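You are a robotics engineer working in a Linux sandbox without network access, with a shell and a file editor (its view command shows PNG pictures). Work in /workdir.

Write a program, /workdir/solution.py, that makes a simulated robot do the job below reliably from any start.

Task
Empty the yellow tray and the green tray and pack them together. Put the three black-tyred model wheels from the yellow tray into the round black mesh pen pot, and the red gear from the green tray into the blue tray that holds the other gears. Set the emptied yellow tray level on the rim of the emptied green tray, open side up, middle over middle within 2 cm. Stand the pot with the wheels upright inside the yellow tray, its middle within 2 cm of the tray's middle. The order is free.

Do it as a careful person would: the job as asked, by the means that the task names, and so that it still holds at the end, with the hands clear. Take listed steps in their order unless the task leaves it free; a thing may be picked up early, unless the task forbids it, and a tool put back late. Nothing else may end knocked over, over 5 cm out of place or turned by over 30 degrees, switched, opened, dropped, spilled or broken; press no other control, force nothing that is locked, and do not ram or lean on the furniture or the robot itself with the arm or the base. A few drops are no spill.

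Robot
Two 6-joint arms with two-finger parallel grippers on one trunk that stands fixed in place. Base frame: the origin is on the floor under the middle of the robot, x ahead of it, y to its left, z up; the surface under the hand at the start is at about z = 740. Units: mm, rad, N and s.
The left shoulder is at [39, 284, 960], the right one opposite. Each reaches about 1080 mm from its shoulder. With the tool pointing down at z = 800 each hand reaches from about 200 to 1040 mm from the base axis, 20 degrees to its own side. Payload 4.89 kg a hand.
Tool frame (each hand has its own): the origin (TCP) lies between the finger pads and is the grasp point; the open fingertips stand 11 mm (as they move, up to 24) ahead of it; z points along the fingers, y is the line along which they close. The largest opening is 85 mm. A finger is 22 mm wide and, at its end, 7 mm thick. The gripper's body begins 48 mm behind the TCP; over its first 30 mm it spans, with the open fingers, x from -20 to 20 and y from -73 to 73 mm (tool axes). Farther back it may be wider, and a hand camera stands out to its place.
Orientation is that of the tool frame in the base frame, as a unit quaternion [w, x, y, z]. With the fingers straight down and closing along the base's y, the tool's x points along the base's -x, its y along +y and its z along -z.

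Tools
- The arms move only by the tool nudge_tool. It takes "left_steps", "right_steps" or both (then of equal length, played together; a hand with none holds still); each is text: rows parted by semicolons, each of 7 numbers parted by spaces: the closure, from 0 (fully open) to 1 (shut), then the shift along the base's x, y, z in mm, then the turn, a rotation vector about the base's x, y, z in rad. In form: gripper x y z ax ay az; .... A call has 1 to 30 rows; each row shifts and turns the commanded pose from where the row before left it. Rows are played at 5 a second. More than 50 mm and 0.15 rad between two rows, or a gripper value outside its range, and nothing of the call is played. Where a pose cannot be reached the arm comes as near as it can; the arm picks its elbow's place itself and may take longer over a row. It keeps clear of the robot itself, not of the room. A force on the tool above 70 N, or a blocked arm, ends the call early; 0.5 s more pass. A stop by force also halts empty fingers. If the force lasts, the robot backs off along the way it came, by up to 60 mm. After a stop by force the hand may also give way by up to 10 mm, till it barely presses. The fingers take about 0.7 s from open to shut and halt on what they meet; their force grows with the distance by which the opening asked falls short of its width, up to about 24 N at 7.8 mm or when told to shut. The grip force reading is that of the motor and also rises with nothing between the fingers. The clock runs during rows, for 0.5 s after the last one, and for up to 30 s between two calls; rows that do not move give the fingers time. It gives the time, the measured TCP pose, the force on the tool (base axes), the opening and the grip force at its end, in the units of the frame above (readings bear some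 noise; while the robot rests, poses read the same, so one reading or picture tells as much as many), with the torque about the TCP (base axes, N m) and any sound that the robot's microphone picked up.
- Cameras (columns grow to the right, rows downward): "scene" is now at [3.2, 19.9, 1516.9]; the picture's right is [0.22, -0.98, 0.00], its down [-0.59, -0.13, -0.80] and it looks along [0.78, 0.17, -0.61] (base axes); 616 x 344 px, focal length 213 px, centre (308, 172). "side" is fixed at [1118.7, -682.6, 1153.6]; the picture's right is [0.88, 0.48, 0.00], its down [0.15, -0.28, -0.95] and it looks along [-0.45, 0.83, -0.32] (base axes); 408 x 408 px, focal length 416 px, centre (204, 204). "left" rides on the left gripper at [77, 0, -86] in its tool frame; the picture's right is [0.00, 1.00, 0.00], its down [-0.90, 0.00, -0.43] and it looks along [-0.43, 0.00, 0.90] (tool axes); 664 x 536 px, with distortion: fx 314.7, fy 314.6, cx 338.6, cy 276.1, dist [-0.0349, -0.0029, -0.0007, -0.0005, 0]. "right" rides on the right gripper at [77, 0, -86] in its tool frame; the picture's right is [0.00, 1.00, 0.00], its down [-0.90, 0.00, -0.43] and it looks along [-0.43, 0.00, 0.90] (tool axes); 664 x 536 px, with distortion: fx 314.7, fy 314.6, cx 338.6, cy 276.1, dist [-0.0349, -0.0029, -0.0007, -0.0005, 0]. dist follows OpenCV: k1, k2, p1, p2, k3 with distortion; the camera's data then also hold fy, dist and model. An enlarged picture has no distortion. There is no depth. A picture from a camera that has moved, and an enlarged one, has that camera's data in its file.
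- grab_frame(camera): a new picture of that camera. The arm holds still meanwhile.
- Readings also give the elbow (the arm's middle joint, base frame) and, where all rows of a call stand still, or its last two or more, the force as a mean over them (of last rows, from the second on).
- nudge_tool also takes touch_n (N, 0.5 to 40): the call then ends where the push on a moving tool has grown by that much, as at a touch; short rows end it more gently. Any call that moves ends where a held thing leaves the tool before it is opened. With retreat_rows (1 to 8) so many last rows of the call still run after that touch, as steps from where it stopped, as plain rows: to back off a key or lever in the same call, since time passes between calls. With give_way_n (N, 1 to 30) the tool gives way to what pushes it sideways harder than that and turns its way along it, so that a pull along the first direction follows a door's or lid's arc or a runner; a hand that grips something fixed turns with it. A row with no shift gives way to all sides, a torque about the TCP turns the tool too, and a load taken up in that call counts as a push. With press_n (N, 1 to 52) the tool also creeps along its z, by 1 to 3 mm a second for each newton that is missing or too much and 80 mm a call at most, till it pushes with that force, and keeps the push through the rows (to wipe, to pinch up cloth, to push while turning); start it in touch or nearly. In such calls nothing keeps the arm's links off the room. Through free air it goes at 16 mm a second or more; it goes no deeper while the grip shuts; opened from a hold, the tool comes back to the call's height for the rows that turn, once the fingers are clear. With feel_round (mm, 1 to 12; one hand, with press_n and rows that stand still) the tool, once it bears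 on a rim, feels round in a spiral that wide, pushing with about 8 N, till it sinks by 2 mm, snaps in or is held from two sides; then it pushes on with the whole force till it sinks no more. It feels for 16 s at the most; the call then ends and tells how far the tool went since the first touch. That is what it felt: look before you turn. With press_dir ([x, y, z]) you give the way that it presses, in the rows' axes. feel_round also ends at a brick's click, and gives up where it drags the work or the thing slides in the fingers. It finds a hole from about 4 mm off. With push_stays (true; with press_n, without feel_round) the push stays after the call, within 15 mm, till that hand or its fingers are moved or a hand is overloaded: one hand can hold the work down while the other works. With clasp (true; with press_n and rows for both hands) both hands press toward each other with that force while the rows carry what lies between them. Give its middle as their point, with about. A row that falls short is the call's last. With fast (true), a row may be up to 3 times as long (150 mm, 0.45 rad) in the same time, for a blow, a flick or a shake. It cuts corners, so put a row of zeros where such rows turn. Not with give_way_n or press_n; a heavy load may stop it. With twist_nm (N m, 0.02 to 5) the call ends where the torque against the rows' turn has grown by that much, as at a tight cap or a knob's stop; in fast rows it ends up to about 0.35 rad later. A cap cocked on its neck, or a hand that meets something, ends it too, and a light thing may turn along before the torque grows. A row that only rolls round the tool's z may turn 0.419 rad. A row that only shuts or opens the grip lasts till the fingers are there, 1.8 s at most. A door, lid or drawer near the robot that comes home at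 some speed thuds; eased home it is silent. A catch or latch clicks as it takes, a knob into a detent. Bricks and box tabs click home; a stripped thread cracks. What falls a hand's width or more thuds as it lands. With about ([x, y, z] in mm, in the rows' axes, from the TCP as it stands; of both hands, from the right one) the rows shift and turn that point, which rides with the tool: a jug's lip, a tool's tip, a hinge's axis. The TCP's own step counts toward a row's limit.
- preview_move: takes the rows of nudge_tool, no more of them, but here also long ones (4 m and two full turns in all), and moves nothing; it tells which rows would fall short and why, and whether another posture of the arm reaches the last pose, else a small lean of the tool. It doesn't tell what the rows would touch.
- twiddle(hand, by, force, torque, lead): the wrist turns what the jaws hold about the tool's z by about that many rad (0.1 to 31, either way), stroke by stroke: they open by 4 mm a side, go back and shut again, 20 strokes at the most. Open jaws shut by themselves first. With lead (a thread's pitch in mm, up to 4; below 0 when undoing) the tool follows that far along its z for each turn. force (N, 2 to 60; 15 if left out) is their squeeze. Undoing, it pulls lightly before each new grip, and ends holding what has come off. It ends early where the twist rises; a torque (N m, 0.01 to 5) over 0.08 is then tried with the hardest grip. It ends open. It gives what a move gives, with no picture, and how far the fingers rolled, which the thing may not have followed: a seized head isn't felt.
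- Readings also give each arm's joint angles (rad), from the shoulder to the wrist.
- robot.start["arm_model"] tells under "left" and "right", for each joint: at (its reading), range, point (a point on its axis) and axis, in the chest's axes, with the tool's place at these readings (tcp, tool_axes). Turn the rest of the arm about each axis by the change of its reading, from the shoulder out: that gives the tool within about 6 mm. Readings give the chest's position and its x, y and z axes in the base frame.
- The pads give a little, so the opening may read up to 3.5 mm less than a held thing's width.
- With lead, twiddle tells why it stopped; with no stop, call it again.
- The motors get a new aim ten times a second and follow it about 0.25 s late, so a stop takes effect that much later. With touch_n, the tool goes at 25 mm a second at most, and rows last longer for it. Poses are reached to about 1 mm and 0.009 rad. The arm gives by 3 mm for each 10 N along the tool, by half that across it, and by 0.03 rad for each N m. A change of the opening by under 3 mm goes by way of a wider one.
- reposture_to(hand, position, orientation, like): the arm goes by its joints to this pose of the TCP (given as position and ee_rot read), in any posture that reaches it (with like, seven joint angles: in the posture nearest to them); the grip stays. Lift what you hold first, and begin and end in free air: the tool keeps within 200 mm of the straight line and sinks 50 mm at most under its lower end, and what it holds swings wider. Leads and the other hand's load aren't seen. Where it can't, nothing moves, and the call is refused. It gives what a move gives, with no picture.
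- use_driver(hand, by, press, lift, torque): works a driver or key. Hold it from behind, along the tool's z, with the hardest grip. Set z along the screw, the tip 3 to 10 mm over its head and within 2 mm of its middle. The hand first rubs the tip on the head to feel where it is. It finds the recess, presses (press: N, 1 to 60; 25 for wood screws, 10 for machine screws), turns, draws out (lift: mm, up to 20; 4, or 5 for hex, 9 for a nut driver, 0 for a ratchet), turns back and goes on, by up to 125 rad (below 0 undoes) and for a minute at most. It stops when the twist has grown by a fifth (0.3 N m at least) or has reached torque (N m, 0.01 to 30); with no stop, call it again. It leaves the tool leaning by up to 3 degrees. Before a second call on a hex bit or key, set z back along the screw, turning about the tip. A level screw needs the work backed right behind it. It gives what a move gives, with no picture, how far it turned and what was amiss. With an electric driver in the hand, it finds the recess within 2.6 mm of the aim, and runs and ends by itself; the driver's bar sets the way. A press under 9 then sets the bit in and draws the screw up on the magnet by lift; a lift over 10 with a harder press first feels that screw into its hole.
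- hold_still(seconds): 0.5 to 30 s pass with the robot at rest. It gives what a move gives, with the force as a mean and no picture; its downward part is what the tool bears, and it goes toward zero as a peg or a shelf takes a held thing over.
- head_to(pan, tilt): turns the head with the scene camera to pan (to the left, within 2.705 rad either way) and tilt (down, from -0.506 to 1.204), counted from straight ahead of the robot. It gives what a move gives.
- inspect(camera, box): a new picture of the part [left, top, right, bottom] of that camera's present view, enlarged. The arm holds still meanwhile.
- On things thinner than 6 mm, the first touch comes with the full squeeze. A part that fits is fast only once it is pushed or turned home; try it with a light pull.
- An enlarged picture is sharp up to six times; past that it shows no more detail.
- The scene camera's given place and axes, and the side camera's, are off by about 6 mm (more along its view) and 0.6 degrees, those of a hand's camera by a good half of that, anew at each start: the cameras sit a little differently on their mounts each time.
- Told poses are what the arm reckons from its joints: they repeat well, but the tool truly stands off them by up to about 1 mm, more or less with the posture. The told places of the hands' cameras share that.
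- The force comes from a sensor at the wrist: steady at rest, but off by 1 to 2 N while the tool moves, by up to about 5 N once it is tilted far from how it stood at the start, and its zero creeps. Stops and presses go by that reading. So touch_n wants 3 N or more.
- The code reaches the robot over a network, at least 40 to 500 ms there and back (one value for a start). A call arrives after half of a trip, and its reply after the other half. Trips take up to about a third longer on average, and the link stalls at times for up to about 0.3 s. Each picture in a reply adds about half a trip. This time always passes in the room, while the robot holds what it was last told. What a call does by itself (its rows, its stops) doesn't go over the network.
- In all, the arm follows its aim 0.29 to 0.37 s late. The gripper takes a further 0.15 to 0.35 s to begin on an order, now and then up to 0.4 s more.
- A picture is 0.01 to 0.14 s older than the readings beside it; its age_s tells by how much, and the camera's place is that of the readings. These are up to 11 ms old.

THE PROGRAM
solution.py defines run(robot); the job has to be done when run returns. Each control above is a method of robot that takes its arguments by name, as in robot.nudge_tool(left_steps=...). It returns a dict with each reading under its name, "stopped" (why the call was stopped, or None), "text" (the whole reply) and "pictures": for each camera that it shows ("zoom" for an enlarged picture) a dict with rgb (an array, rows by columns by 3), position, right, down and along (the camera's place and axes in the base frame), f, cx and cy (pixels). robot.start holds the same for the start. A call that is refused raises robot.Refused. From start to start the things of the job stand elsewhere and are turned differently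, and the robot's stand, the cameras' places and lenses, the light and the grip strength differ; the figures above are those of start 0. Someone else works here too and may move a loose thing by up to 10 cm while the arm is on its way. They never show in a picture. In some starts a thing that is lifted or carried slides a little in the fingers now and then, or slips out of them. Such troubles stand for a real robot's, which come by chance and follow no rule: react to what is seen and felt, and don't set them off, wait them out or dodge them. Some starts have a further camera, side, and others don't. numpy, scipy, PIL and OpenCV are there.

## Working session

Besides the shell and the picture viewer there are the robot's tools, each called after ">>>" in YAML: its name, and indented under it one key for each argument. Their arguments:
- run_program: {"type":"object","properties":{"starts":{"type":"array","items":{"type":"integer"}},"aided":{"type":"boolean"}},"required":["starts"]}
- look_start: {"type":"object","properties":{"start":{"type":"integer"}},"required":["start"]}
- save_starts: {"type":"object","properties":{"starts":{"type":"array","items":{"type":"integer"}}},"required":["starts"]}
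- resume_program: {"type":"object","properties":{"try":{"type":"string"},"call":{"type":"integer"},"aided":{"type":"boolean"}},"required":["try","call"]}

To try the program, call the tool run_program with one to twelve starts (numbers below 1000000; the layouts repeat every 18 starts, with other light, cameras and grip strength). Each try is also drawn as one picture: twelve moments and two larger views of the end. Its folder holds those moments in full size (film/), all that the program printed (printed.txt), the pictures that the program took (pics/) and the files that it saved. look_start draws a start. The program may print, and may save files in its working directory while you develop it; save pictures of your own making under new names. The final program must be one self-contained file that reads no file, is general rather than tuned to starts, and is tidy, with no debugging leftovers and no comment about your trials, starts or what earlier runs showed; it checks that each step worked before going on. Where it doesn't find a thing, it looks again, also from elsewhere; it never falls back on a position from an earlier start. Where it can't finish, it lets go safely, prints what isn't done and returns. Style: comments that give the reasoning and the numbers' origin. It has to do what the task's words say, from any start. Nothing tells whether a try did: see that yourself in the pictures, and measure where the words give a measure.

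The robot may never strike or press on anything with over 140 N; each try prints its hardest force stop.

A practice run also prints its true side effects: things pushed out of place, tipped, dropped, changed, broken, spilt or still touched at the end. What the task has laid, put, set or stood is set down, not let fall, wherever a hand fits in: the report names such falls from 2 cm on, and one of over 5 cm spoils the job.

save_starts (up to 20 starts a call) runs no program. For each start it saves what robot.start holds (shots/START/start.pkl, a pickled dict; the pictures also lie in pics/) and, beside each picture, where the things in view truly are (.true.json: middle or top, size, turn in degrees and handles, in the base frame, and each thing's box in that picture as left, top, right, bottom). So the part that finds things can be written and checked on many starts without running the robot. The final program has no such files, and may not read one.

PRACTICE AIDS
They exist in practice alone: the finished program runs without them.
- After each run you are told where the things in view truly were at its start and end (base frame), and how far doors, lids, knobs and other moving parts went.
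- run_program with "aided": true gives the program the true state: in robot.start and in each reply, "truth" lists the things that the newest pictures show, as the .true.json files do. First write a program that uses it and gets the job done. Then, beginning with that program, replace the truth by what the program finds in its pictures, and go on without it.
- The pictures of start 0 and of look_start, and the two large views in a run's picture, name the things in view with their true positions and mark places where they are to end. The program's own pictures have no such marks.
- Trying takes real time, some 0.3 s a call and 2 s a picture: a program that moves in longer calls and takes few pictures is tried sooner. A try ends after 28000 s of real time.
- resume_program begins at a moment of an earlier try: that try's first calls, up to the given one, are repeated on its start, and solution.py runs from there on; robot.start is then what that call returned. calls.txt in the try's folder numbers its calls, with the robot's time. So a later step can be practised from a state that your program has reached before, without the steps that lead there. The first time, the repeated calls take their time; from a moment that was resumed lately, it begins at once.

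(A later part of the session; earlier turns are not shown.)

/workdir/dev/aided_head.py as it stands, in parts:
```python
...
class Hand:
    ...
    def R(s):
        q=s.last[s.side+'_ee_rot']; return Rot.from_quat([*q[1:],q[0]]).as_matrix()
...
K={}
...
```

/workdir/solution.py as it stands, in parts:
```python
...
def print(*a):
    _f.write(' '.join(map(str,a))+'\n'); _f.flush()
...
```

View /workdir/dev/m.png

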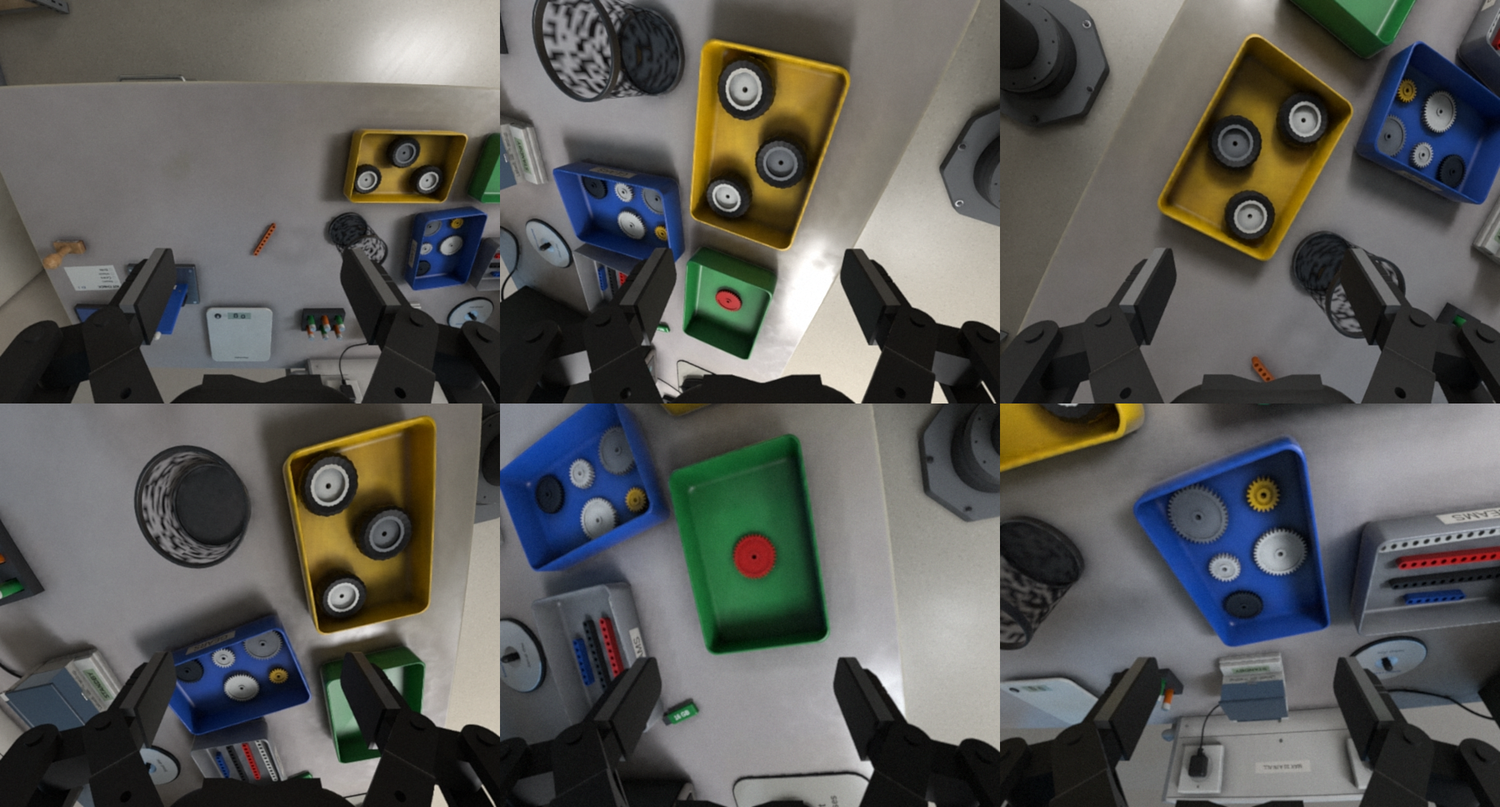

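```bash
cd /workdir; mkdir -p src; cat > src/a_head.py <<'E'
import math
from collections import namedtuple

import cv2
import numpy as np
from scipy.optimize import least_squares
from scipy.spatial.transform import Rotation

# ---------------------------------------------------------------------------
# Sizes of the things (mm)
# ---------------------------------------------------------------------------

TABLE_Z = 740.0                # "about 740"; the calibration refines it
TRAY_HALF = np.array([95.0, 65.0])     # all trays are 190 x 130 x 40
TRAY_H, TRAY_WALL, TRAY_FLOOR, TRAY_CORNER = 40.0, 3.0, 4.0, 10.0
POT_R, POT_H, POT_WALL, POT_FLOOR = 40.0, 98.0, 3.0, 4.0
WHEEL_R, WHEEL_H, HUB_R = 28.0, 22.0, 17.3
GEAR_R, GEAR_H = 23.0, 6.0

# The part of the desk that is searched: x from, x to, y from, y to.
DESK = (480.0, 1200.0, -680.0, 560.0)


# ---------------------------------------------------------------------------
# Geometry
# ---------------------------------------------------------------------------

def unit(angle):
    return np.array([math.cos(angle), math.sin(angle)])


def wrap(angle):
    return (angle + math.pi) % (2 * math.pi) - math.pi


def turned(rotvec):
    return Rotation.from_rotvec(rotvec).as_matrix()


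def spin(points, angle):
    """Points of the plane, turned about the origin."""
    c, s = math.cos(angle), math.sin(angle)
    return np.asarray(points, float) @ np.array([[c, s], [-s, c]])


def dist(a, b):
    """Distance between two places as seen from above."""
    return math.hypot(a[0] - b[0], a[1] - b[1])


def box(xs, ys, zs):
    return np.array([(x, y, z) for x in xs for y in ys for z in zs], float)


def tip_ahead(opening):
    """How far the fingertips stand ahead of the TCP: they swing on 57 mm
    links, from 11 mm when open to 24 mm when shut."""
    return math.sqrt(57.15 ** 2 - (opening / 2 - 5.8) ** 2) - 32.85


def hand_parts(opening):
    """The hand as convex parts, each given by its corners in the tool frame."""
    y, t = opening / 2, tip_ahead(opening)
    parts = []
    for s in (1, -1):
        parts += [
            # the pad, 22 x 7 x 38, and its backing, which begins 6 mm up
            box((-11, 11), (s * y, s * (y + 7)), (t, t - 38)),
            box((-7.5, 7.5), (s * y, s * (y + 13)), (t - 6, t - 38)),
            # the inner and the outer link, from the knuckle to the body
            np.vstack([box((-18, 18), (s * y, s * (y + 13)), (t - 35,)),
                       box((-20, 20), (s * 6, s * 20), (-80,))]),
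            np.vstack([box((-15, 15), (s * (y + 8), s * (y + 31)), (t - 38,)),
                       box((-15, 15), (s * 50, s * 74), (-72,))])]
    return parts + [box((-20, 20), (-25, 25), (-48, -80)),
                    box((-38, 38), (-42, 42), (-84, -130))]
E
cat > src/b_see.py <<'E'


# ---------------------------------------------------------------------------
# Seeing
#
# Every thing is found by its outline.  A kind of thing has a ring of points
# with outward normals, the heights at which that ring shows at the thing's
# top and foot, and a picture channel that is high just inside the ring and
# low just outside it.  A pose is [x, y, z of the foot, yaw].
# ---------------------------------------------------------------------------

Kind = namedtuple("Kind", "ring normals top foot channel contrast inside outside yaws")
Found = namedtuple("Found", "pose support visible")


def circle_kind(radius, top, foot, channel, contrast, inside, outside):
    normals = np.array([unit(a) for a in np.linspace(0, 2 * math.pi, 72, endpoint=False)])
    return Kind(radius * normals, normals, top, foot, channel, contrast, inside, outside, [0.0])


def tray_kind(colour):
    """The four straight sides of a tray, short of its rounded corners."""
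    a, b = TRAY_HALF
    points, normals = [], []
    for s in (1, -1):
        for u in np.linspace(TRAY_CORNER - a, a - TRAY_CORNER, 36):
            points.append((u, s * b))
            normals.append((0, s))
        for v in np.linspace(TRAY_CORNER - b, b - TRAY_CORNER, 24):
            points.append((s * a, v))
            normals.append((s, 0))
    return Kind(np.array(points), np.array(normals, float), TRAY_H, 0.0, colour, 0.12, 5.0, 6.0,
                np.radians(np.arange(0, 180, 4.0)))


YELLOW, GREEN, BLUE = tray_kind("yellow"), tray_kind("green"), tray_kind("blue")
# The pot shows as its solid rings, 3 mm wide, which are darker than all around.
POT = circle_kind(POT_R, POT_H, 0.0, "dark", 0.35, 1.5, 4.0)
# A wheel shows as its light hub within the black tyre.
WHEEL = circle_kind(HUB_R, WHEEL_H, WHEEL_H, "light", 0.5, 2.5, 4.5)
# The gear's teeth blur into an edge 1 mm inside their tips.
GEAR = circle_kind(GEAR_R - 1, GEAR_H, 0.0, "red", 0.12, 4.0, 5.0)


class View:
    """One picture of a hand camera, freed of distortion, with its camera."""

    def __init__(self, picture, mount, hidden):
        """mount: the camera's error on its mount (shift and turn in its own
        axes); hidden: convex parts in the base frame that block the view."""
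        rgb = np.ascontiguousarray(picture["rgb"], np.uint8)
        self.K = np.array([[picture["f"], 0, picture["cx"]],
                           [0, picture.get("fy", picture["f"]), picture["cy"]], [0, 0, 1]])
        if picture.get("dist") is not None:
            rgb = cv2.undistort(rgb, self.K, np.asarray(picture["dist"], float))
        self.told_place = np.array(picture["position"], float)
        self.told_axes = np.array([picture[k] for k in ("right", "down", "along")], float).T
        self.remount(mount)
        self.rgb = cv2.GaussianBlur(rgb.astype(np.float32), (0, 0), 0.7)
        # Most of any picture is grey desk, so its median gives the colour cast.
        lit = self.rgb[self.rgb.sum(axis=2) > np.median(self.rgb.sum(axis=2))]
        self.rgb /= np.median(lit / lit.mean(axis=1, keepdims=True), axis=0)
        self.grey = float(np.median(lit))
        self.channels = {}
        blocked = np.ones(rgb.shape[:2], np.uint8)
        blocked[:, :] = 0
        for part in hidden:
            near = (part - self.place) @ self.axes
            near[:, 2] = np.maximum(near[:, 2], 5.0)
            corners = (near @ self.K.T)[:, :2] / near[:, 2:]
            cv2.fillConvexPoly(blocked, cv2.convexHull(corners.astype(np.int32)), 1)
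        # 7 px of margin are 2.5 mm at the fingers.
        blocked = cv2.dilate(blocked, np.ones((15, 15), np.uint8))
        self.free = np.pad(1 - blocked[3:-3, 3:-3], 3).astype(np.float32)

    def remount(self, mount):
        self.place = self.told_place + self.told_axes @ mount[:3]
        self.axes = self.told_axes @ turned(mount[3:])

    def channel(self, name):
        """A colour's lead over the others as a share of the brightness, or the
        logarithm of the brightness: both hold alike in light and in shade."""
        if name not in self.channels:
            r, g, b = np.moveaxis(self.rgb, 2, 0)
            if name in ("light", "dark"):
                value = np.log(self.rgb.max(axis=2) + 8) * (1 if name == "light" else -1)
            else:
                lead = {"yellow": np.minimum(r, 1.3 * g) - np.maximum(b, g / 1.3 - 0.25 * (r - g)) * 0 - b,
                        "green": g - np.maximum(r, b),
                        "blue": b - np.maximum(r, g),
                        "red": r - 1.15 * np.maximum(g, b)}[name]
                if name == "yellow":
                    lead = np.minimum(np.minimum(r, g) - b, 3 * (r - 0.9 * g))
                value = np.clip(lead / (r + g + b + 30), 0, 0.2)
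            self.channels[name] = value.astype(np.float32)
        return self.channels[name]

    def project(self, points):
        seen = (points - self.place) @ self.axes @ self.K.T
        return seen[..., :2] / np.maximum(seen[..., 2:], 1.0)

    def sample(self, image, pixels):
        """The image at these pixels (an array of rows by columns by 2)."""
        return cv2.remap(image, pixels.astype(np.float32), None, cv2.INTER_LINEAR)

    def plan(self, image, z, corner, size, step):
        """The image as a map of the plane at height z, indexed [y, x]."""
        to_world = np.array([[step, 0, corner[0] - self.place[0]],
                             [0, step, corner[1] - self.place[1]], [0, 0, z - self.place[2]]])
        to_picture = self.K @ self.axes.T @ to_world
        flat = cv2.warpPerspective(image, to_picture, tuple(size),
                                   flags=cv2.INTER_LINEAR | cv2.WARP_INVERSE_MAP)
        cols, rows = np.meshgrid(np.arange(size[0]), np.arange(size[1]))
        flat[to_picture[2, 0] * cols + to_picture[2, 1] * rows + to_picture[2, 2] < 20] = 0
        return flat

    def ring_values(self, name, centre, z, radii):
        """A channel's values on circles around a place, where they can be seen."""
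        flat = np.array([[np.asarray(centre[:2]) + r * n for n in POT.normals] for r in radii])
        pixels = self.project(np.dstack([flat, np.full(flat.shape[:2], z)]))
        return self.sample(self.channel(name), pixels)[self.sample(self.free, pixels) > 0.9]


def outline(kind, pose, eye):
    """The silhouette's points in the thing's own frame.  Where a wall faces
    the eye, the silhouette runs along its foot, elsewhere along its top."""
    facing = ((spin(eye[:2] - pose[:2], -pose[3]) - kind.ring) * kind.normals).sum(axis=1) > 0
    return np.column_stack([kind.ring, np.where(facing, kind.foot, kind.top)])


def placed(points, pose):
    """Points of a thing's own frame in the base frame."""
    return np.column_stack([spin(points[:, :2], pose[3]), points[:, 2]]) + pose[:3]


Edges = namedtuple("Edges", "view points pixels normals visible")


def find_edges(view, kind, pose, reach):
    """Looks across the expected outline, reach mm each way, for the place where
    the kind's channel falls most steeply."""
    points = outline(kind, pose, view.place)
    pixels = view.project(placed(points, pose))
    tangents = np.column_stack([-kind.normals[:, 1], kind.normals[:, 0], np.zeros(len(points))])
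    along = view.project(placed(points + tangents, pose)) - pixels
    outward = view.project(placed(points + np.pad(kind.normals, ((0, 0), (0, 1))), pose)) - pixels
    normals = along[:, ::-1] * [1, -1] / np.linalg.norm(along, axis=1, keepdims=True).clip(1e-6)
    scale = (normals * outward).sum(axis=1)            # pixels to the mm, across the edge
    normals *= np.sign(scale)[:, None]
    half = max(2.0, reach * float(np.median(np.abs(scale))))
    offsets = np.arange(-math.ceil(half) - 3, math.ceil(half) + 3.1, 0.5)
    line = pixels[:, None] + normals[:, None] * offsets[:, None]
    visible = view.sample(view.free, line)[:, np.abs(offsets) <= 3].min(axis=1) > 0.9
    profile = view.sample(view.channel(kind.channel), line)
    # The fall over 2 px tells where the edge is, that over 6 px whether it is one.
    fall = np.maximum(profile[:, 4:-8] - profile[:, 8:-4], 0)
    step = profile[:, :-12] - profile[:, 12:]
    offsets = offsets[6:-6]
    best = np.argmax(fall * (1 - 0.5 * (offsets / offsets[-1]) ** 2), axis=1)
    rows = np.arange(len(best))
    weight = np.maximum(fall - 0.5 * fall[rows, best][:, None], 0)
    weight *= np.abs(offsets - offsets[best][:, None]) <= 1.6
    shift = (weight * offsets).sum(axis=1) / (weight.sum(axis=1) + 1e-9)
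    strength = np.maximum(step[rows, best], fall[rows, best])
    good = visible & (strength > 0.4 * kind.contrast)
    return Edges(view, points[good], (pixels + normals * shift[:, None])[good], normals[good],
                 int(visible.sum()))


def misfit(edges, pose):
    """Distances in pixels between the edges found and the outline at this pose."""
    return ((edges.view.project(placed(edges.points, pose)) - edges.pixels) * edges.normals).sum(axis=1)


def fit(view, kind, pose, reach=8.0, z_slack=0.05):
    """Moves a pose onto the outline in the picture.  z_slack: by how many mm
    the height may be off; the size in the picture then tells it."""
    start = np.array(pose, float)
    pose = start.copy()
    slack = np.array([30.0, 30.0, z_slack, 0.5 if len(kind.yaws) > 1 else 0.001])
    for r in (reach, reach / 2, 2.0, 2.0):
        edges = find_edges(view, kind, pose, r)
        if len(edges.points) < 10:
            return Found(start, 0.0, edges.visible / len(kind.ring))
        pose = least_squares(
            lambda p: np.concatenate([soft(misfit(edges, p), max(0.7, r / 3)), (p - start) / slack]),
            pose, x_scale=[1, 1, 1, 0.01], max_nfev=15).x
    inliers = int((np.abs(misfit(edges, pose)) < 1.3).sum())
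    return Found(pose, inliers / max(edges.visible, 1), edges.visible / len(kind.ring))


def soft(residuals, scale):
    """Residuals whose squares grow only slowly beyond scale (Cauchy's loss)."""
    return np.sign(residuals) * scale * np.sqrt(np.log1p((residuals / scale) ** 2))


def candidates(view, kind, z, area, count):
    """The poses in an area at which the outline has the best contrast."""
    step, border = 1.5, 125
    corner = np.array([area[0], area[2]]) - border
    size = (np.array([area[1] - area[0], area[3] - area[2]]) + 2 * border) // step
    size = size.astype(int) + 1
    heights = (z + kind.top, z + kind.foot)
    maps = np.stack([view.plan(view.channel(kind.channel), h, corner, size, step) for h in heights])
    free = np.stack([view.plan(view.free, h, corner, size, step) > 0.9 for h in heights])
    round_thing = len(kind.yaws) == 1
    pitch = step if round_thing else 3 * step
    grid = np.stack(np.meshgrid(np.arange(area[0], area[1], pitch),
                                np.arange(area[2], area[3], pitch)), axis=-1).reshape(-1, 2)
    cells = np.rint((grid - corner) / step).astype(int)
    # Only places with some of the colour, or some of the picture, nearby.
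    width = int(2 * np.abs(kind.ring).max() / step)
    coloured = kind.channel not in ("light", "dark")
    nearby = cv2.blur(((maps[0] > kind.contrast / 2) if coloured else free[0]).astype(np.float32),
                      (width, width))[cells[:, 1], cells[:, 0]]
    grid, cells = grid[nearby > 0.12], cells[nearby > 0.12]
    best, best_yaw = np.zeros(len(grid)), np.zeros(len(grid))
    for yaw in kind.yaws:
        total, seen = np.zeros(len(grid)), np.zeros(len(grid))
        ring, normals = spin(kind.ring[::3], yaw), spin(kind.normals[::3], yaw)
        for point, normal in zip(ring, normals):
            level = ((view.place[:2] - point - grid) @ normal > 0).astype(int)
            a = cells + np.rint((point - kind.inside * normal) / step).astype(int)
            b = cells + np.rint((point + kind.outside * normal) / step).astype(int)
            both = free[level, a[:, 1], a[:, 0]] & free[level, b[:, 1], b[:, 0]]
            fall = maps[level, a[:, 1], a[:, 0]] - maps[level, b[:, 1], b[:, 0]]
            total += both * np.clip(fall / kind.contrast, -1, 1)
            seen += both
        score = total / np.maximum(seen, 0.6 * len(ring))
        best_yaw[score > best] = yaw
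        best = np.maximum(best, score)
    poses = []
    while len(poses) < count and len(grid) and best.max() > 0.4:
        i = int(np.argmax(best))
        poses.append(np.array([*grid[i], z, best_yaw[i]]))
        best[np.linalg.norm(grid - grid[i], axis=1) < 0.8 * np.abs(kind.ring).max()] = 0
    return poses


def looks_right(view, kind, pose):
    """What the outline alone doesn't tell."""
    top = pose[2] + kind.top
    if kind is WHEEL:
        # Light gears on a blue floor have such an edge too, but no black tyre.
        tyre = view.ring_values("light", pose, top, (21, 23, 25))
        tint = view.ring_values("blue", pose, top, (21, 23, 25))
        return (len(tyre) > 60 and np.percentile(tyre, 80) < math.log(0.55 * view.grey + 8)
                and np.median(tint) < 0.08)
    if kind is GEAR:
        face = view.ring_values("red", pose, top, (8, 13, 18))
        return len(face) > 60 and np.mean(face > 0.04) > 0.8
    if kind is POT:
        # Its rim is grey; trays in the shade are as dark, but coloured.
        rim = [view.ring_values(c, pose, top, (POT_R - 1.5,)) for c in ("blue", "green")]
        return all(len(v) and np.median(v) < 0.08 for v in rim)
    return True


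def search(view, kind, z, area=DESK, z_slack=0.05):
    """All things of a kind that stand at about height z, the clearest first."""
    found = []
    for pose in candidates(view, kind, z, area, 6):
        f = fit(view, kind, pose, 8.0 if len(kind.yaws) > 1 else 3.0, z_slack)
        if (f.support > 0.6 and f.visible > 0.45 and looks_right(view, kind, f.pose)
                and all(dist(f.pose, g.pose) > 20 for g in found)):
            found.append(f)
    return sorted(found, key=lambda f: -f.support * f.visible)
E
cat > dev/evalsee.py <<'E'
import sys,pickle,glob,json,time
exec(open('src/a_head.py').read()+open('src/b_see.py').read())
def hid(p,R,w): return [q@R.T+p for q in hand_parts(w)]
def truths(T):
    T=T['things'] if isinstance(T,dict) else T
    o={}
    for t in T:
        n={'model wheel':'wheel','pen pot':'pot','wheels tray':'yellow','spare gears tray':'green','gears tray':'blue','thirty-six-tooth gear':'gear'}.get(t['name'])
        if n: 
            c=t.get('centre',t.get('top'))
            if all(dist(c,d)>5 for d in o.get(n,[])): o.setdefault(n,[]).append([*c,t['yaw']])
    return o
KINDS=dict(yellow=(YELLOW,740),green=(GREEN,740),blue=(BLUE,740),pot=(POT,740),wheel=(WHEEL,744),gear=(GEAR,744))
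def starts():
    for d in sorted(glob.glob('shots/*'),key=lambda s:int(s.split('/')[1])):
        st=pickle.load(open(d+'/start.pkl','rb'))
        T=truths([t for f in glob.glob(d+'/pics/*.true.json') for t in json.load(open(f))['things']])
        for h in ('left','right'):
            q=st[h+'_ee_rot']; R=Rotation.from_quat([*q[1:],q[0]]).as_matrix()
            yield d+h,View(st['pictures'][h],np.zeros(6),hid(np.array(st[h+'_position']),R,85.3)),T
def sets():
    for f in sorted(glob.glob('runs/007*/data.pkl')):
        D=pickle.load(open(f,'rb'))
        T=truths([t for d in D for t in (d['truth']['things'] if isinstance(d['truth'],dict) else d['truth'])])
        for d in D: yield f[9:-9]+d['side']+d['tag'],View(d['pic'],np.zeros(6),hid(d['p'],d['R'],d['w'])),T
if __name__=='__main__':
    import itertools
    names=sys.argv[1].split(',')
    stats={n:[] for n in names}; t0=time.time(); k=0
    for tag,v,T in itertools.chain(starts(),sets()):
        k+=1
        for n in names:
            kind,z=KINDS[n]; F=search(v,kind,z,z_slack=8)
            tt=T.get(n,[]); tt=sorted(tt)[:1] if n=='gear' else tt
            for f in F:
                if not any(dist(f.pose,t)<18 for t in tt): print('FALSE',tag,n,f.pose.round(0),round(f.support,2),round(f.visible,2))
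                else: stats[n].append(f.support)
            for t in tt:
                if not any(dist(f.pose,t)<18 for f in F):
                    f=fit(v,kind,[t[0],t[1],z,math.radians(t[3])],8,8)
                    if f.visible>0.6: print('MISS',tag,n,t,round(f.support,2),round(f.visible,2),looks_right(v,kind,f.pose))
    for n in names: print(n,len(stats[n]),np.percentile(stats[n],[0,5,25,50]).round(2))
    print((time.time()-t0)/k)
E
python3 dev/evalsee.py yellow,green,blue,gear 2>&1 | tail -40
```

```text
FALSE shots/1020right green [750. 328. 719.   2.] 0.86 0.62
MISS shots/1020right green [740.0, 300.0, 760.0, -90.0] 0.86 0.62 True
FALSE shots/1021right green [754. 326. 714.   2.] 0.82 0.78
MISS shots/1021right green [740.0, 300.0, 760.0, -90.0] 0.82 0.78 True
FALSE shots/1023left blue [1012.  -14.  716.    2.] 0.97 0.72
MISS shots/1023left blue [990.0, -6.0, 743.0, 102.0] 0.97 0.72 True
FALSE shots/1026right green [756. 277. 717.   2.] 0.82 0.77
MISS shots/1026right green [740.0, 250.0, 760.0, -90.0] 0.82 0.77 True
FALSE shots/1026right gear [749. 266. 731.   0.] 1.0 1.0
MISS shots/1026right gear [740.0, 250.0, 747.0, -90.0] 1.0 1.0 True
FALSE shots/1027left blue [1001.  129.  723.    2.] 0.7 0.59
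FALSE shots/1027right green [751. 323. 725.   2.] 0.97 0.5
FALSE shots/1030left yellow [693. -87. 726.   2.] 0.65 0.72
FALSE shots/1030right blue [928.  79. 727.   2.] 1.0 0.68
FALSE shots/1030right blue [1027. -521.  735.    3.] 0.78 0.49
MISS shots/1030right blue [913.0, 61.0, 743.0, 107.0] 1.0 0.68 True
FALSE shots/1031right green [702. 324. 716.   2.] 0.87 0.63
MISS shots/1031right green [690.0, 300.0, 760.0, -90.0] 0.87 0.63 True
FALSE shots/1032right green [711. 273. 716.   2.] 0.86 0.62
MISS shots/1032right green [690.0, 250.0, 760.0, -90.0] 0.86 0.62 True
FALSE shots/1034right green [803. 268. 727.   2.] 0.75 0.51
FALSE shots/1034right gear [800. 265. 732.  -0.] 1.0 1.0
FALSE shots/1034right gear [865. -22. 741.  -0.] 0.63 0.64
MISS shots/1034right gear [790.0, 250.0, 747.0, -90.0] 1.0 1.0 True
FALSE shots/1035right yellow [750. 137. 721.   2.] 0.63 0.76
FALSE start11leftcal0 yellow [734. -90. 748.   2.] 0.69 0.51
FALSE start15rightcal1 blue [1014.  -70.  733.    2.] 0.65 0.64
FALSE start15leftcal0 yellow [791. -89. 736.   2.] 0.66 0.57
FALSE start17rightsurvey yellow [695. 117. 736.   2.] 0.69 0.6
FALSE start17rightsurvey blue [942.  42. 722.   1.] 1.0 0.58
FALSE start17leftcal0 yellow [690. -36. 734.   2.] 0.68 0.54
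FALSE start17leftcal0 blue [920. -11. 740.   2.] 0.7 0.47
FALSE start9rightsurvey yellow [746. 115. 732.   2.] 0.65 0.7
FALSE start9rightsurvey blue [1080. -470.  748.    3.] 0.82 0.54
FALSE start9leftcal0 yellow [738. -31. 741.   2.] 0.71 0.53
yellow 106 [0.62 0.8  0.85 0.88]
green 61 [0.61 0.7  0.81 0.86]
blue 56 [0.61 0.74 0.85 0.96]
gear 81 [0.91 0.97 1.   1.  ]
1.0039333475047145
```

```bash
cd /workdir; python3 dev/evalsee.py pot,wheel 2>&1 | tail -40
```

```text
FALSE start17rightpot pot [ 503. -238.  752.    0.] 0.67 0.62
FALSE start17rightpot pot [666. -41. 735.   0.] 0.61 0.46
FALSE start17rightpot wheel [669.  22. 744.   0.] 0.72 0.6
MISS start17rightpot wheel [716.0, -20.0, 755.0, -62.0] 0.94 1.0 False
FALSE start17leftsurvey pot [886. 327. 739.  -0.] 0.85 0.72
FALSE start17leftsurvey pot [1007.   30.  731.   -0.] 0.62 0.58
FALSE start17leftsurvey pot [916. 479. 739.  -0.] 0.67 0.54
FALSE start17leftsurvey wheel [708.  -3. 769.   0.] 1.0 1.0
MISS start17leftsurvey wheel [716.0, -20.0, 755.0, -62.0] 1.0 1.0 True
FALSE start17leftcal0 wheel [709.   3. 760.  -0.] 1.0 1.0
MISS start17leftcal0 wheel [716.0, -20.0, 755.0, -62.0] 1.0 1.0 True
FALSE start17leftcal2 wheel [662.  61. 753.   0.] 1.0 1.0
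MISS start17leftcal2 wheel [716.0, 100.0, 755.0, -52.0] 0.81 1.0 False
MISS start17leftcal2 wheel [664.0, 40.0, 755.0, -58.0] 1.0 1.0 True
FALSE start9rightsurvey pot [781. 122. 733.   0.] 0.63 0.6
FALSE start9rightsurvey wheel [711.  20. 765.  -0.] 1.0 1.0
FALSE start9rightsurvey wheel [759.  73. 768.  -0.] 1.0 1.0
MISS start9rightsurvey wheel [766.0, 100.0, 755.0, -52.0] 1.0 1.0 True
MISS start9rightsurvey wheel [714.0, 40.0, 755.0, -58.0] 1.0 1.0 True
MISS start9rightsurvey wheel [766.0, -20.0, 755.0, -62.0] 1.0 1.0 False
FALSE start9rightcal1 pot [1030.  159.  733.    0.] 0.64 0.61
FALSE start9rightpot pot [ 486. -121.  750.    0.] 0.79 0.54
FALSE start9rightpot wheel [759.  83. 760.  -0.] 1.0 0.83
MISS start9rightpot wheel [766.0, 100.0, 755.0, -52.0] 1.0 0.83 True
FALSE start9leftsurvey pot [723.  32. 740.  -0.] 0.65 1.0
FALSE start9leftsurvey wheel [753.   1. 777.  -0.] 1.0 1.0
FALSE start9leftsurvey wheel [1034. -391.  743.    0.] 0.79 0.58
MISS start9leftsurvey wheel [766.0, -20.0, 755.0, -62.0] 1.0 1.0 True
FALSE start9leftcal0 pot [718.  22. 736.  -0.] 0.61 0.5
FALSE start9leftcal0 wheel [757.   8. 767.   0.] 1.0 1.0
FALSE start9leftcal0 wheel [710.  59. 762.   0.] 1.0 1.0
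MISS start9leftcal0 wheel [766.0, 100.0, 755.0, -52.0] 1.0 1.0 False
MISS start9leftcal0 wheel [714.0, 40.0, 755.0, -58.0] 1.0 1.0 True
MISS start9leftcal0 wheel [766.0, -20.0, 755.0, -62.0] 1.0 1.0 True
FALSE start9leftcal2 wheel [711.  67. 763.  -0.] 1.0 1.0
MISS start9leftcal2 wheel [766.0, 100.0, 755.0, -52.0] 0.81 1.0 False
MISS start9leftcal2 wheel [714.0, 40.0, 755.0, -58.0] 1.0 1.0 True
pot 62 [0.76 0.85 0.97 1.  ]
wheel 103 [0.62 0.95 1.   1.  ]
0.6893555501411701
```

```bash
cd /workdir; cat > dev/geom.py <<'E'
exec(open('dev/evalsee.py').read().split("if __name__")[0])
from PIL import Image
ims=[]
for f in sorted(glob.glob('runs/007*/data.pkl')):
    D=pickle.load(open(f,'rb'))
    T=truths([t for d in D for t in (d['truth']['things'] if isinstance(d['truth'],dict) else d['truth'])])
    for side in ('left','right'):
        V=[View(d['pic'],np.zeros(6),hid(d['p'],d['R'],d['w'])) for d in D if d['side']==side]
        E=[]
        for v in V:
            for n,(kind,z) in KINDS.items():
                tt=T.get(n,[]); tt=sorted(tt)[:1] if n=='gear' else tt
                for t in tt:
                    pose=np.array([t[0],t[1],z,math.radians(t[3])])
                    fo=fit(v,kind,pose,10 if n in('yellow','green','blue') else 6,8)
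                    if fo.support>0.7 and fo.visible>0.5 and n!='blue': E.append((n,pose,find_edges(v,kind,fo.pose,3),kind))
        names=['yellow','green','wheel','gear','pot']
        def res(x):
            for v in V: v.remount(x[:6])
            out=[]
            for n,pose,e,kind in E:
                i=names.index(n); P=e.points.copy(); top=P[:,2]>0.1
                nn=np.array([kind.normals[np.argmin(np.linalg.norm(kind.ring-p[:2],axis=1))] for p in P]) if not hasattr(res,'c') or id(e) not in res.c else res.c[id(e)]
                res.c=getattr(res,'c',{}); res.c[id(e)]=nn
                P[:,:2]+=nn*np.where(top,x[6+2*i],x[7+2*i])[:,None]
                out.append(soft(misfit(e._replace(points=P),pose),0.7))
            return np.concatenate(out+[x[6:]/30])
        s=least_squares(res,np.zeros(16),x_scale=[1]*3+[.005]*3+[1]*10)
        print(f[9:-9],side,s.x[:3].round(1),np.degrees(s.x[3:6]).round(2),dict(zip(names,s.x[6:].reshape(-1,2).round(1).tolist())),np.median(np.abs(s.fun)).round(2))
        if len(ims)<2:
            v=V[2 if side=='right' else 0]; im=cv2.resize(np.clip(v.rgb*1.3,0,255).astype(np.uint8),None,fx=2,fy=2)
            im[cv2.resize(v.free,None,fx=2,fy=2)<0.5]//=2
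            for n,pose,e,kind in E:
                if e.view is v:
                    for p in v.project(placed(e.points,pose)): cv2.circle(im,tuple((p*2+.5).round().astype(int)),1,(255,0,255),-1)
                    for p in e.pixels: cv2.circle(im,tuple((p*2+.5).round().astype(int)),1,(0,255,255),-1)
            ims.append(im[:900,100:1000])
Image.fromarray(np.hstack(ims)).save('dev/m.png')
E
python3 dev/geom.py
```

```text
start11 left [ 3.9 -1.2  5.7] [-0.5   0.19 -0.17] {'yellow': [1.0, -1.2], 'green': [-0.6, -0.6], 'wheel': [1.8, 0.0], 'gear': [0.9, 0.8], 'pot': [0.3, -1.1]} 0.36
start11 right [-2.3  2.   0.9] [ 0.18  0.43 -0.27] {'yellow': [1.1, -3.2], 'green': [-2.1, -3.8], 'wheel': [1.4, 0.0], 'gear': [0.7, -0.6], 'pot': [0.6, -0.4]} 0.57
start15 left [ 1.1  3.2 -4.5] [0.23 0.08 0.1 ] {'yellow': [0.3, -2.0], 'green': [-1.0, -0.7], 'wheel': [1.2, 0.0], 'gear': [0.3, -0.2], 'pot': [0.0, 0.0]} 0.32
start15 right [-0.5 -3.2 -0.6] [-0.52  0.3  -0.58] {'yellow': [0.0, -0.1], 'green': [-1.1, -0.6], 'wheel': [1.0, 0.0], 'gear': [1.0, 0.0], 'pot': [1.0, -0.4]} 0.56
start17 left [-1.6 -0.  -6.5] [-0.51  0.15  0.  ] {'yellow': [0.9, -0.9], 'green': [-0.6, -1.3], 'wheel': [1.4, -0.0], 'gear': [0.7, 0.2], 'pot': [0.0, 0.0]} 0.36
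start17 right [-2.3 -3.5 -6.6] [-0.25  0.07 -0.35] {'yellow': [0.2, 0.3], 'green': [-1.0, -0.3], 'wheel': [1.0, 0.0], 'gear': [1.0, -1.5], 'pot': [0.8, -1.2]} 0.37
start9 left [-1.9  2.1  0.9] [ 0.13 -0.22 -0.12] {'yellow': [1.2, -1.4], 'green': [-0.4, -1.0], 'wheel': [1.6, 0.0], 'gear': [0.7, 0.7], 'pot': [1.4, -1.5]} 0.3
start9 right [-0.2  0.4 -3.5] [0.3  0.16 0.13] {'yellow': [0.8, -0.6], 'green': [-0.9, -2.5], 'wheel': [1.1, 0.0], 'gear': [1.4, -1.5], 'pot': [1.0, -0.2]} 0.4
```

View /workdir/dev/m.png

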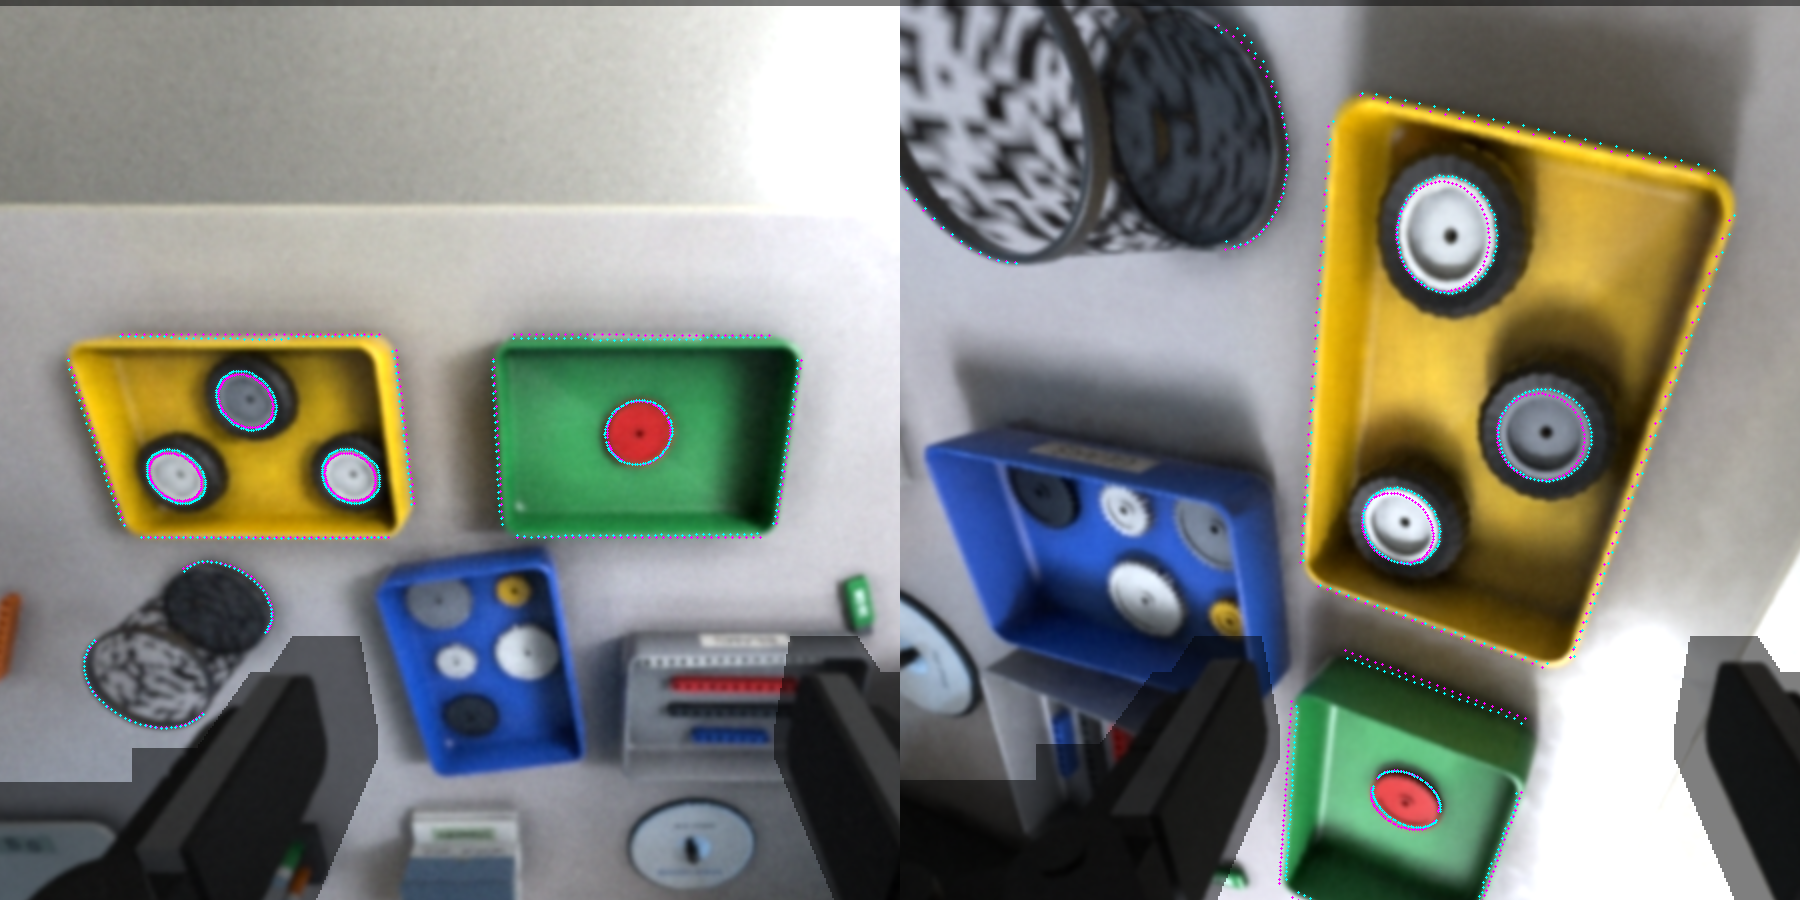

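```bash
cd /workdir; python3 - <<'E'
s=open('src/b_see.py').read()
a=s.index('    half = max(2.0, reach'); b=s.index('def misfit')
s=s[:a]+'''    half = math.ceil(max(2.0, reach * float(np.median(np.abs(scale)))))
    offsets = np.arange(-half - 5, half + 5.1, 0.5)
    line = pixels[:, None] + normals[:, None] * offsets[:, None]
    visible = view.sample(view.free, line)[:, np.abs(offsets) <= 3].min(axis=1) > 0.9
    profile = view.sample(view.channel(kind.channel), line)
    fall = profile[:, 7:-13] - profile[:, 13:-7]       # over 3 px
    best = np.argmax(fall * (1 - 0.5 * (offsets[10:-10] / half) ** 2), axis=1)
    rows = np.arange(len(best))
    good = visible & (fall[rows, best] > 0.3 * kind.contrast)
    # The channels are not linear and would shift a blurred edge, so its exact
    # place is taken from the plain colours within 3 px.
    window = best[:, None] + np.arange(2, 19)
    colours = view.sample(view.rgb, line)[rows[:, None], window]
    change = colours[:, 3] - colours[:, -4]
    slope = ((colours[:, :-4] - colours[:, 4:]) * change[:, None]).sum(axis=2)
    weight = np.maximum(slope - 0.5 * slope.max(axis=1, keepdims=True), 0) + 1e-6
    shift = (weight * offsets[window[:, 2:-2]]).sum(axis=1) / weight.sum(axis=1)
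    return Edges(view, points[good], (pixels + normals * shift[:, None])[good], normals[good],
                 int(visible.sum()))


'''+s[b:]
s=s.replace('''                lead = {"yellow": np.minimum(r, 1.3 * g) - np.maximum(b, g / 1.3 - 0.25 * (r - g)) * 0 - b,
''','''                lead = {"yellow": np.minimum(np.minimum(r, g) - b, 3 * (r - 0.9 * g)),
''').replace('''                if name == "yellow":
                    lead = np.minimum(np.minimum(r, g) - b, 3 * (r - 0.9 * g))
''','').replace('''        blocked = np.ones(rgb.shape[:2], np.uint8)
        blocked[:, :] = 0
''','''        blocked = np.zeros(rgb.shape[:2], np.uint8)
''')
s=s.replace('''        rim = [view.ring_values(c, pose, top, (POT_R - 1.5,)) for c in ("blue", "green")]
        return all(len(v) and np.median(v) < 0.08 for v in rim)
''','''        rim = [view.ring_values(c, pose, top, (POT_R - 1.5,)) for c in ("blue", "green")]
        base = view.ring_values("light", pose, pose[2], (15, 25, 35))
        return (all(len(v) and np.median(v) < 0.08 for v in rim)
                and (len(base) < 40 or np.median(base) < math.log(0.62 * view.grey + 8)))
''')
s=s.replace("f.support > 0.6 and","f.support > 0.7 and")
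open('src/b_see.py','w').write(s)
E
sed -i 's/z_slack=8)/z_slack=2)/; s/math.radians(t\[3\])\],8,8)/math.radians(t[3])],8,2)/' dev/evalsee.py; python3 dev/geom.py
```

```text
start11 left [ 4.  -1.7  5.8] [-0.55  0.15 -0.22] {'yellow': [0.0, -1.0], 'green': [-0.8, -0.8], 'wheel': [1.3, 0.0], 'gear': [0.8, 0.7], 'pot': [0.9, -0.7]} 0.3
start11 right [-1.6  1.3  0.9] [ 0.1   0.34 -0.24] {'yellow': [-0.4, -2.4], 'green': [-1.9, -3.3], 'wheel': [0.9, 0.0], 'gear': [0.8, -1.8], 'pot': [0.3, -0.1]} 0.65
start15 left [ 1.2  3.7 -4.3] [0.29 0.06 0.12] {'yellow': [-0.4, -2.1], 'green': [-1.0, -1.0], 'wheel': [0.9, 0.0], 'gear': [0.8, -0.4], 'pot': [0.0, 0.0]} 0.3
start15 right [-0.  -3.5 -1.1] [-0.6   0.21 -0.63] {'yellow': [-0.1, -1.0], 'green': [-1.6, -2.9], 'wheel': [0.8, -0.0], 'gear': [1.1, 0.3], 'pot': [1.2, -0.8]} 0.55
start17 left [-1.2 -0.2 -6. ] [-0.49  0.09 -0.08] {'yellow': [0.1, -1.2], 'green': [-1.1, -1.8], 'wheel': [1.0, -0.0], 'gear': [0.7, 0.0], 'pot': [0.0, 0.0]} 0.3
start17 right [-2.2 -3.  -6.5] [-0.16  0.07 -0.32] {'yellow': [-0.4, -0.3], 'green': [-2.0, -3.8], 'wheel': [0.8, -0.0], 'gear': [1.1, -1.3], 'pot': [1.0, -0.7]} 0.37
start9 left [-1.4  2.1  1.2] [ 0.14 -0.29 -0.13] {'yellow': [0.1, -1.7], 'green': [-0.7, -1.5], 'wheel': [1.2, -0.0], 'gear': [0.7, 0.6], 'pot': [1.6, -1.1]} 0.26
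start9 right [-0.3  0.3 -3.3] [0.27 0.19 0.12] {'yellow': [0.1, -0.7], 'green': [-1.1, -3.1], 'wheel': [0.8, 0.0], 'gear': [1.8, -0.6], 'pot': [1.1, 0.1]} 0.38
```

```bash
cd /workdir; cat > dev/geom2.py <<'E'
exec(open('dev/evalsee.py').read().split("if __name__")[0])
np.set_printoptions(suppress=True,linewidth=200)
for f in sorted(glob.glob('runs/007*/data.pkl')):
    D=pickle.load(open(f,'rb'))
    T=truths([t for d in D for t in (d['truth']['things'] if isinstance(d['truth'],dict) else d['truth'])])
    for side in ('right','left'):
        DD=[d for d in D if d['side']==side]
        V=[View(d['pic'],np.zeros(6),hid(d['p'],d['R'],d['w'])) for d in DD]
        O=[]
        for vi,v in enumerate(V):
            for n in ('wheel','gear'):
                kind,z=KINDS[n]
                tt=T.get(n,[]); tt=sorted(tt)[:1] if n=='gear' else tt
                for t in tt:
                    pose=np.array([t[0],t[1],z,0])
                    c=candidates(v,kind,z,(t[0]-14,t[0]+14,t[1]-14,t[1]+14),1)
                    if not c: continue
                    fo=fit(v,kind,c[0],3,30)
                    if fo.support>0.9 and fo.visible>0.95:
                        O.append((vi,np.array([t[0],t[1],z+kind.top]),v.project(fo.pose[:3]+[0,0,kind.top])))
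        K0=V[0].K.copy()
        for mode in (0,1):
            def res(x):
                for v in V:
                    v.remount(x[:6]); v.K=K0.copy()
                    if mode: v.K[0,0]*=1+x[6]; v.K[1,1]*=1+x[6]
                return np.concatenate([V[vi].project(P)-uv for vi,P,uv in O]+[x[6:]*1e-3])
            s=least_squares(res,np.zeros(7),x_scale=[1]*3+[.005]*3+[.01])
            r=s.fun[:-1].reshape(-1,2)
            print(f[9:-9],side,len(O),s.x[:3].round(1),np.degrees(s.x[3:6]).round(2),s.x[6].round(4),'rms',r.std().round(2),[(DD[i]['tag'],r[[o[0]==i for o in O]].mean(0).round(1).tolist()) for i in sorted({o[0] for o in O})] if mode else '')
E
python3 dev/geom2.py
```

```text
start11 right 18 [-2.5  1.1  0.8] [ 0.09  0.46 -0.19] 0.0 rms 1.27 
start11 right 18 [-1.2  0.4  4.3] [-0.07  0.18 -0.24] -0.0162 rms 1.25 [('survey', [-0.1, -0.5]), ('cal0', [0.8, 0.5]), ('cal1', [-1.9, 1.7]), ('cal2', [0.3, -2.9]), ('wheels', [0.7, -0.3]), ('pot', [0.2, 1.3])]
start11 left 11 [ 4.2 -2.6  6. ] [-0.68  0.1  -0.24] 0.0 rms 0.27 
start11 left 11 [ 4.2 -2.6  5.5] [-0.67  0.09 -0.24] 0.0016 rms 0.27 [('survey', [-0.0, 0.1]), ('cal0', [0.1, 0.0]), ('cal1', [-0.5, 0.6]), ('cal2', [0.1, -0.4])]
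start15 right 17 [-0.8 -4.  -1. ] [-0.7   0.32 -0.72] 0.0 rms 1.39 
start15 right 17 [ 0.2 -4.2  3.7] [-0.74  0.08 -0.73] -0.0174 rms 1.36 [('survey', [0.1, 0.0]), ('cal0', [0.6, 0.0]), ('cal1', [-1.0, 2.1]), ('cal2', [-0.5, -2.9]), ('wheels', [1.0, 0.1])]
start15 left 11 [ 1.3  3.2 -5. ] [0.26 0.09 0.07] 0.0 rms 0.46 
start15 left 11 [ 1.3  3.2 -5.2] [0.27 0.08 0.07] 0.0008 rms 0.46 [('survey', [-0.0, 0.0]), ('cal0', [0.2, -0.1]), ('cal1', [-0.1, 1.5]), ('cal2', [-0.1, -0.6])]
start17 right 19 [-2.7 -3.6 -6.2] [-0.27  0.14 -0.41] 0.0 rms 0.66 
start17 right 19 [-2.5 -3.7 -4.9] [-0.29  0.09 -0.41] -0.0045 rms 0.66 [('survey', [0.2, 0.2]), ('cal0', [0.1, -0.4]), ('cal1', [0.4, 1.1]), ('cal2', [-1.0, -0.9]), ('wheels', [0.1, -0.3]), ('pot', [0.3, 0.4])]
start17 left 11 [-0.5 -1.1 -5.8] [-0.58 -0.03 -0.13] 0.0 rms 0.3 
start17 left 11 [-0.5 -0.8 -7.4] [-0.54 -0.02 -0.13] 0.0047 rms 0.29 [('survey', [-0.0, 0.1]), ('cal0', [0.1, -0.2]), ('cal1', [-0.2, 0.9]), ('cal2', [0.0, -0.3])]
start9 right 19 [-0.2  0.6 -2.7] [0.38 0.16 0.15] 0.0 rms 0.66 
start9 right 19 [-0.1  0.6 -2.4] [0.38 0.15 0.15] -0.0012 rms 0.66 [('survey', [0.6, 0.1]), ('cal0', [-0.3, 0.6]), ('cal1', [-0.8, -0.3]), ('cal2', [1.3, -0.5]), ('wheels', [-0.2, -0.0]), ('pot', [-0.1, 0.5])]
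start9 left 11 [-1.2  1.2  1.1] [ 0.03 -0.34 -0.17] 0.0 rms 0.23 
start9 left 11 [-1.2  1.6 -2. ] [ 0.09 -0.34 -0.16] 0.0095 rms 0.2 [('survey', [0.0, 0.0]), ('cal0', [0.0, 0.0]), ('cal1', [-0.4, 0.4]), ('cal2', [0.1, -0.3])]
```

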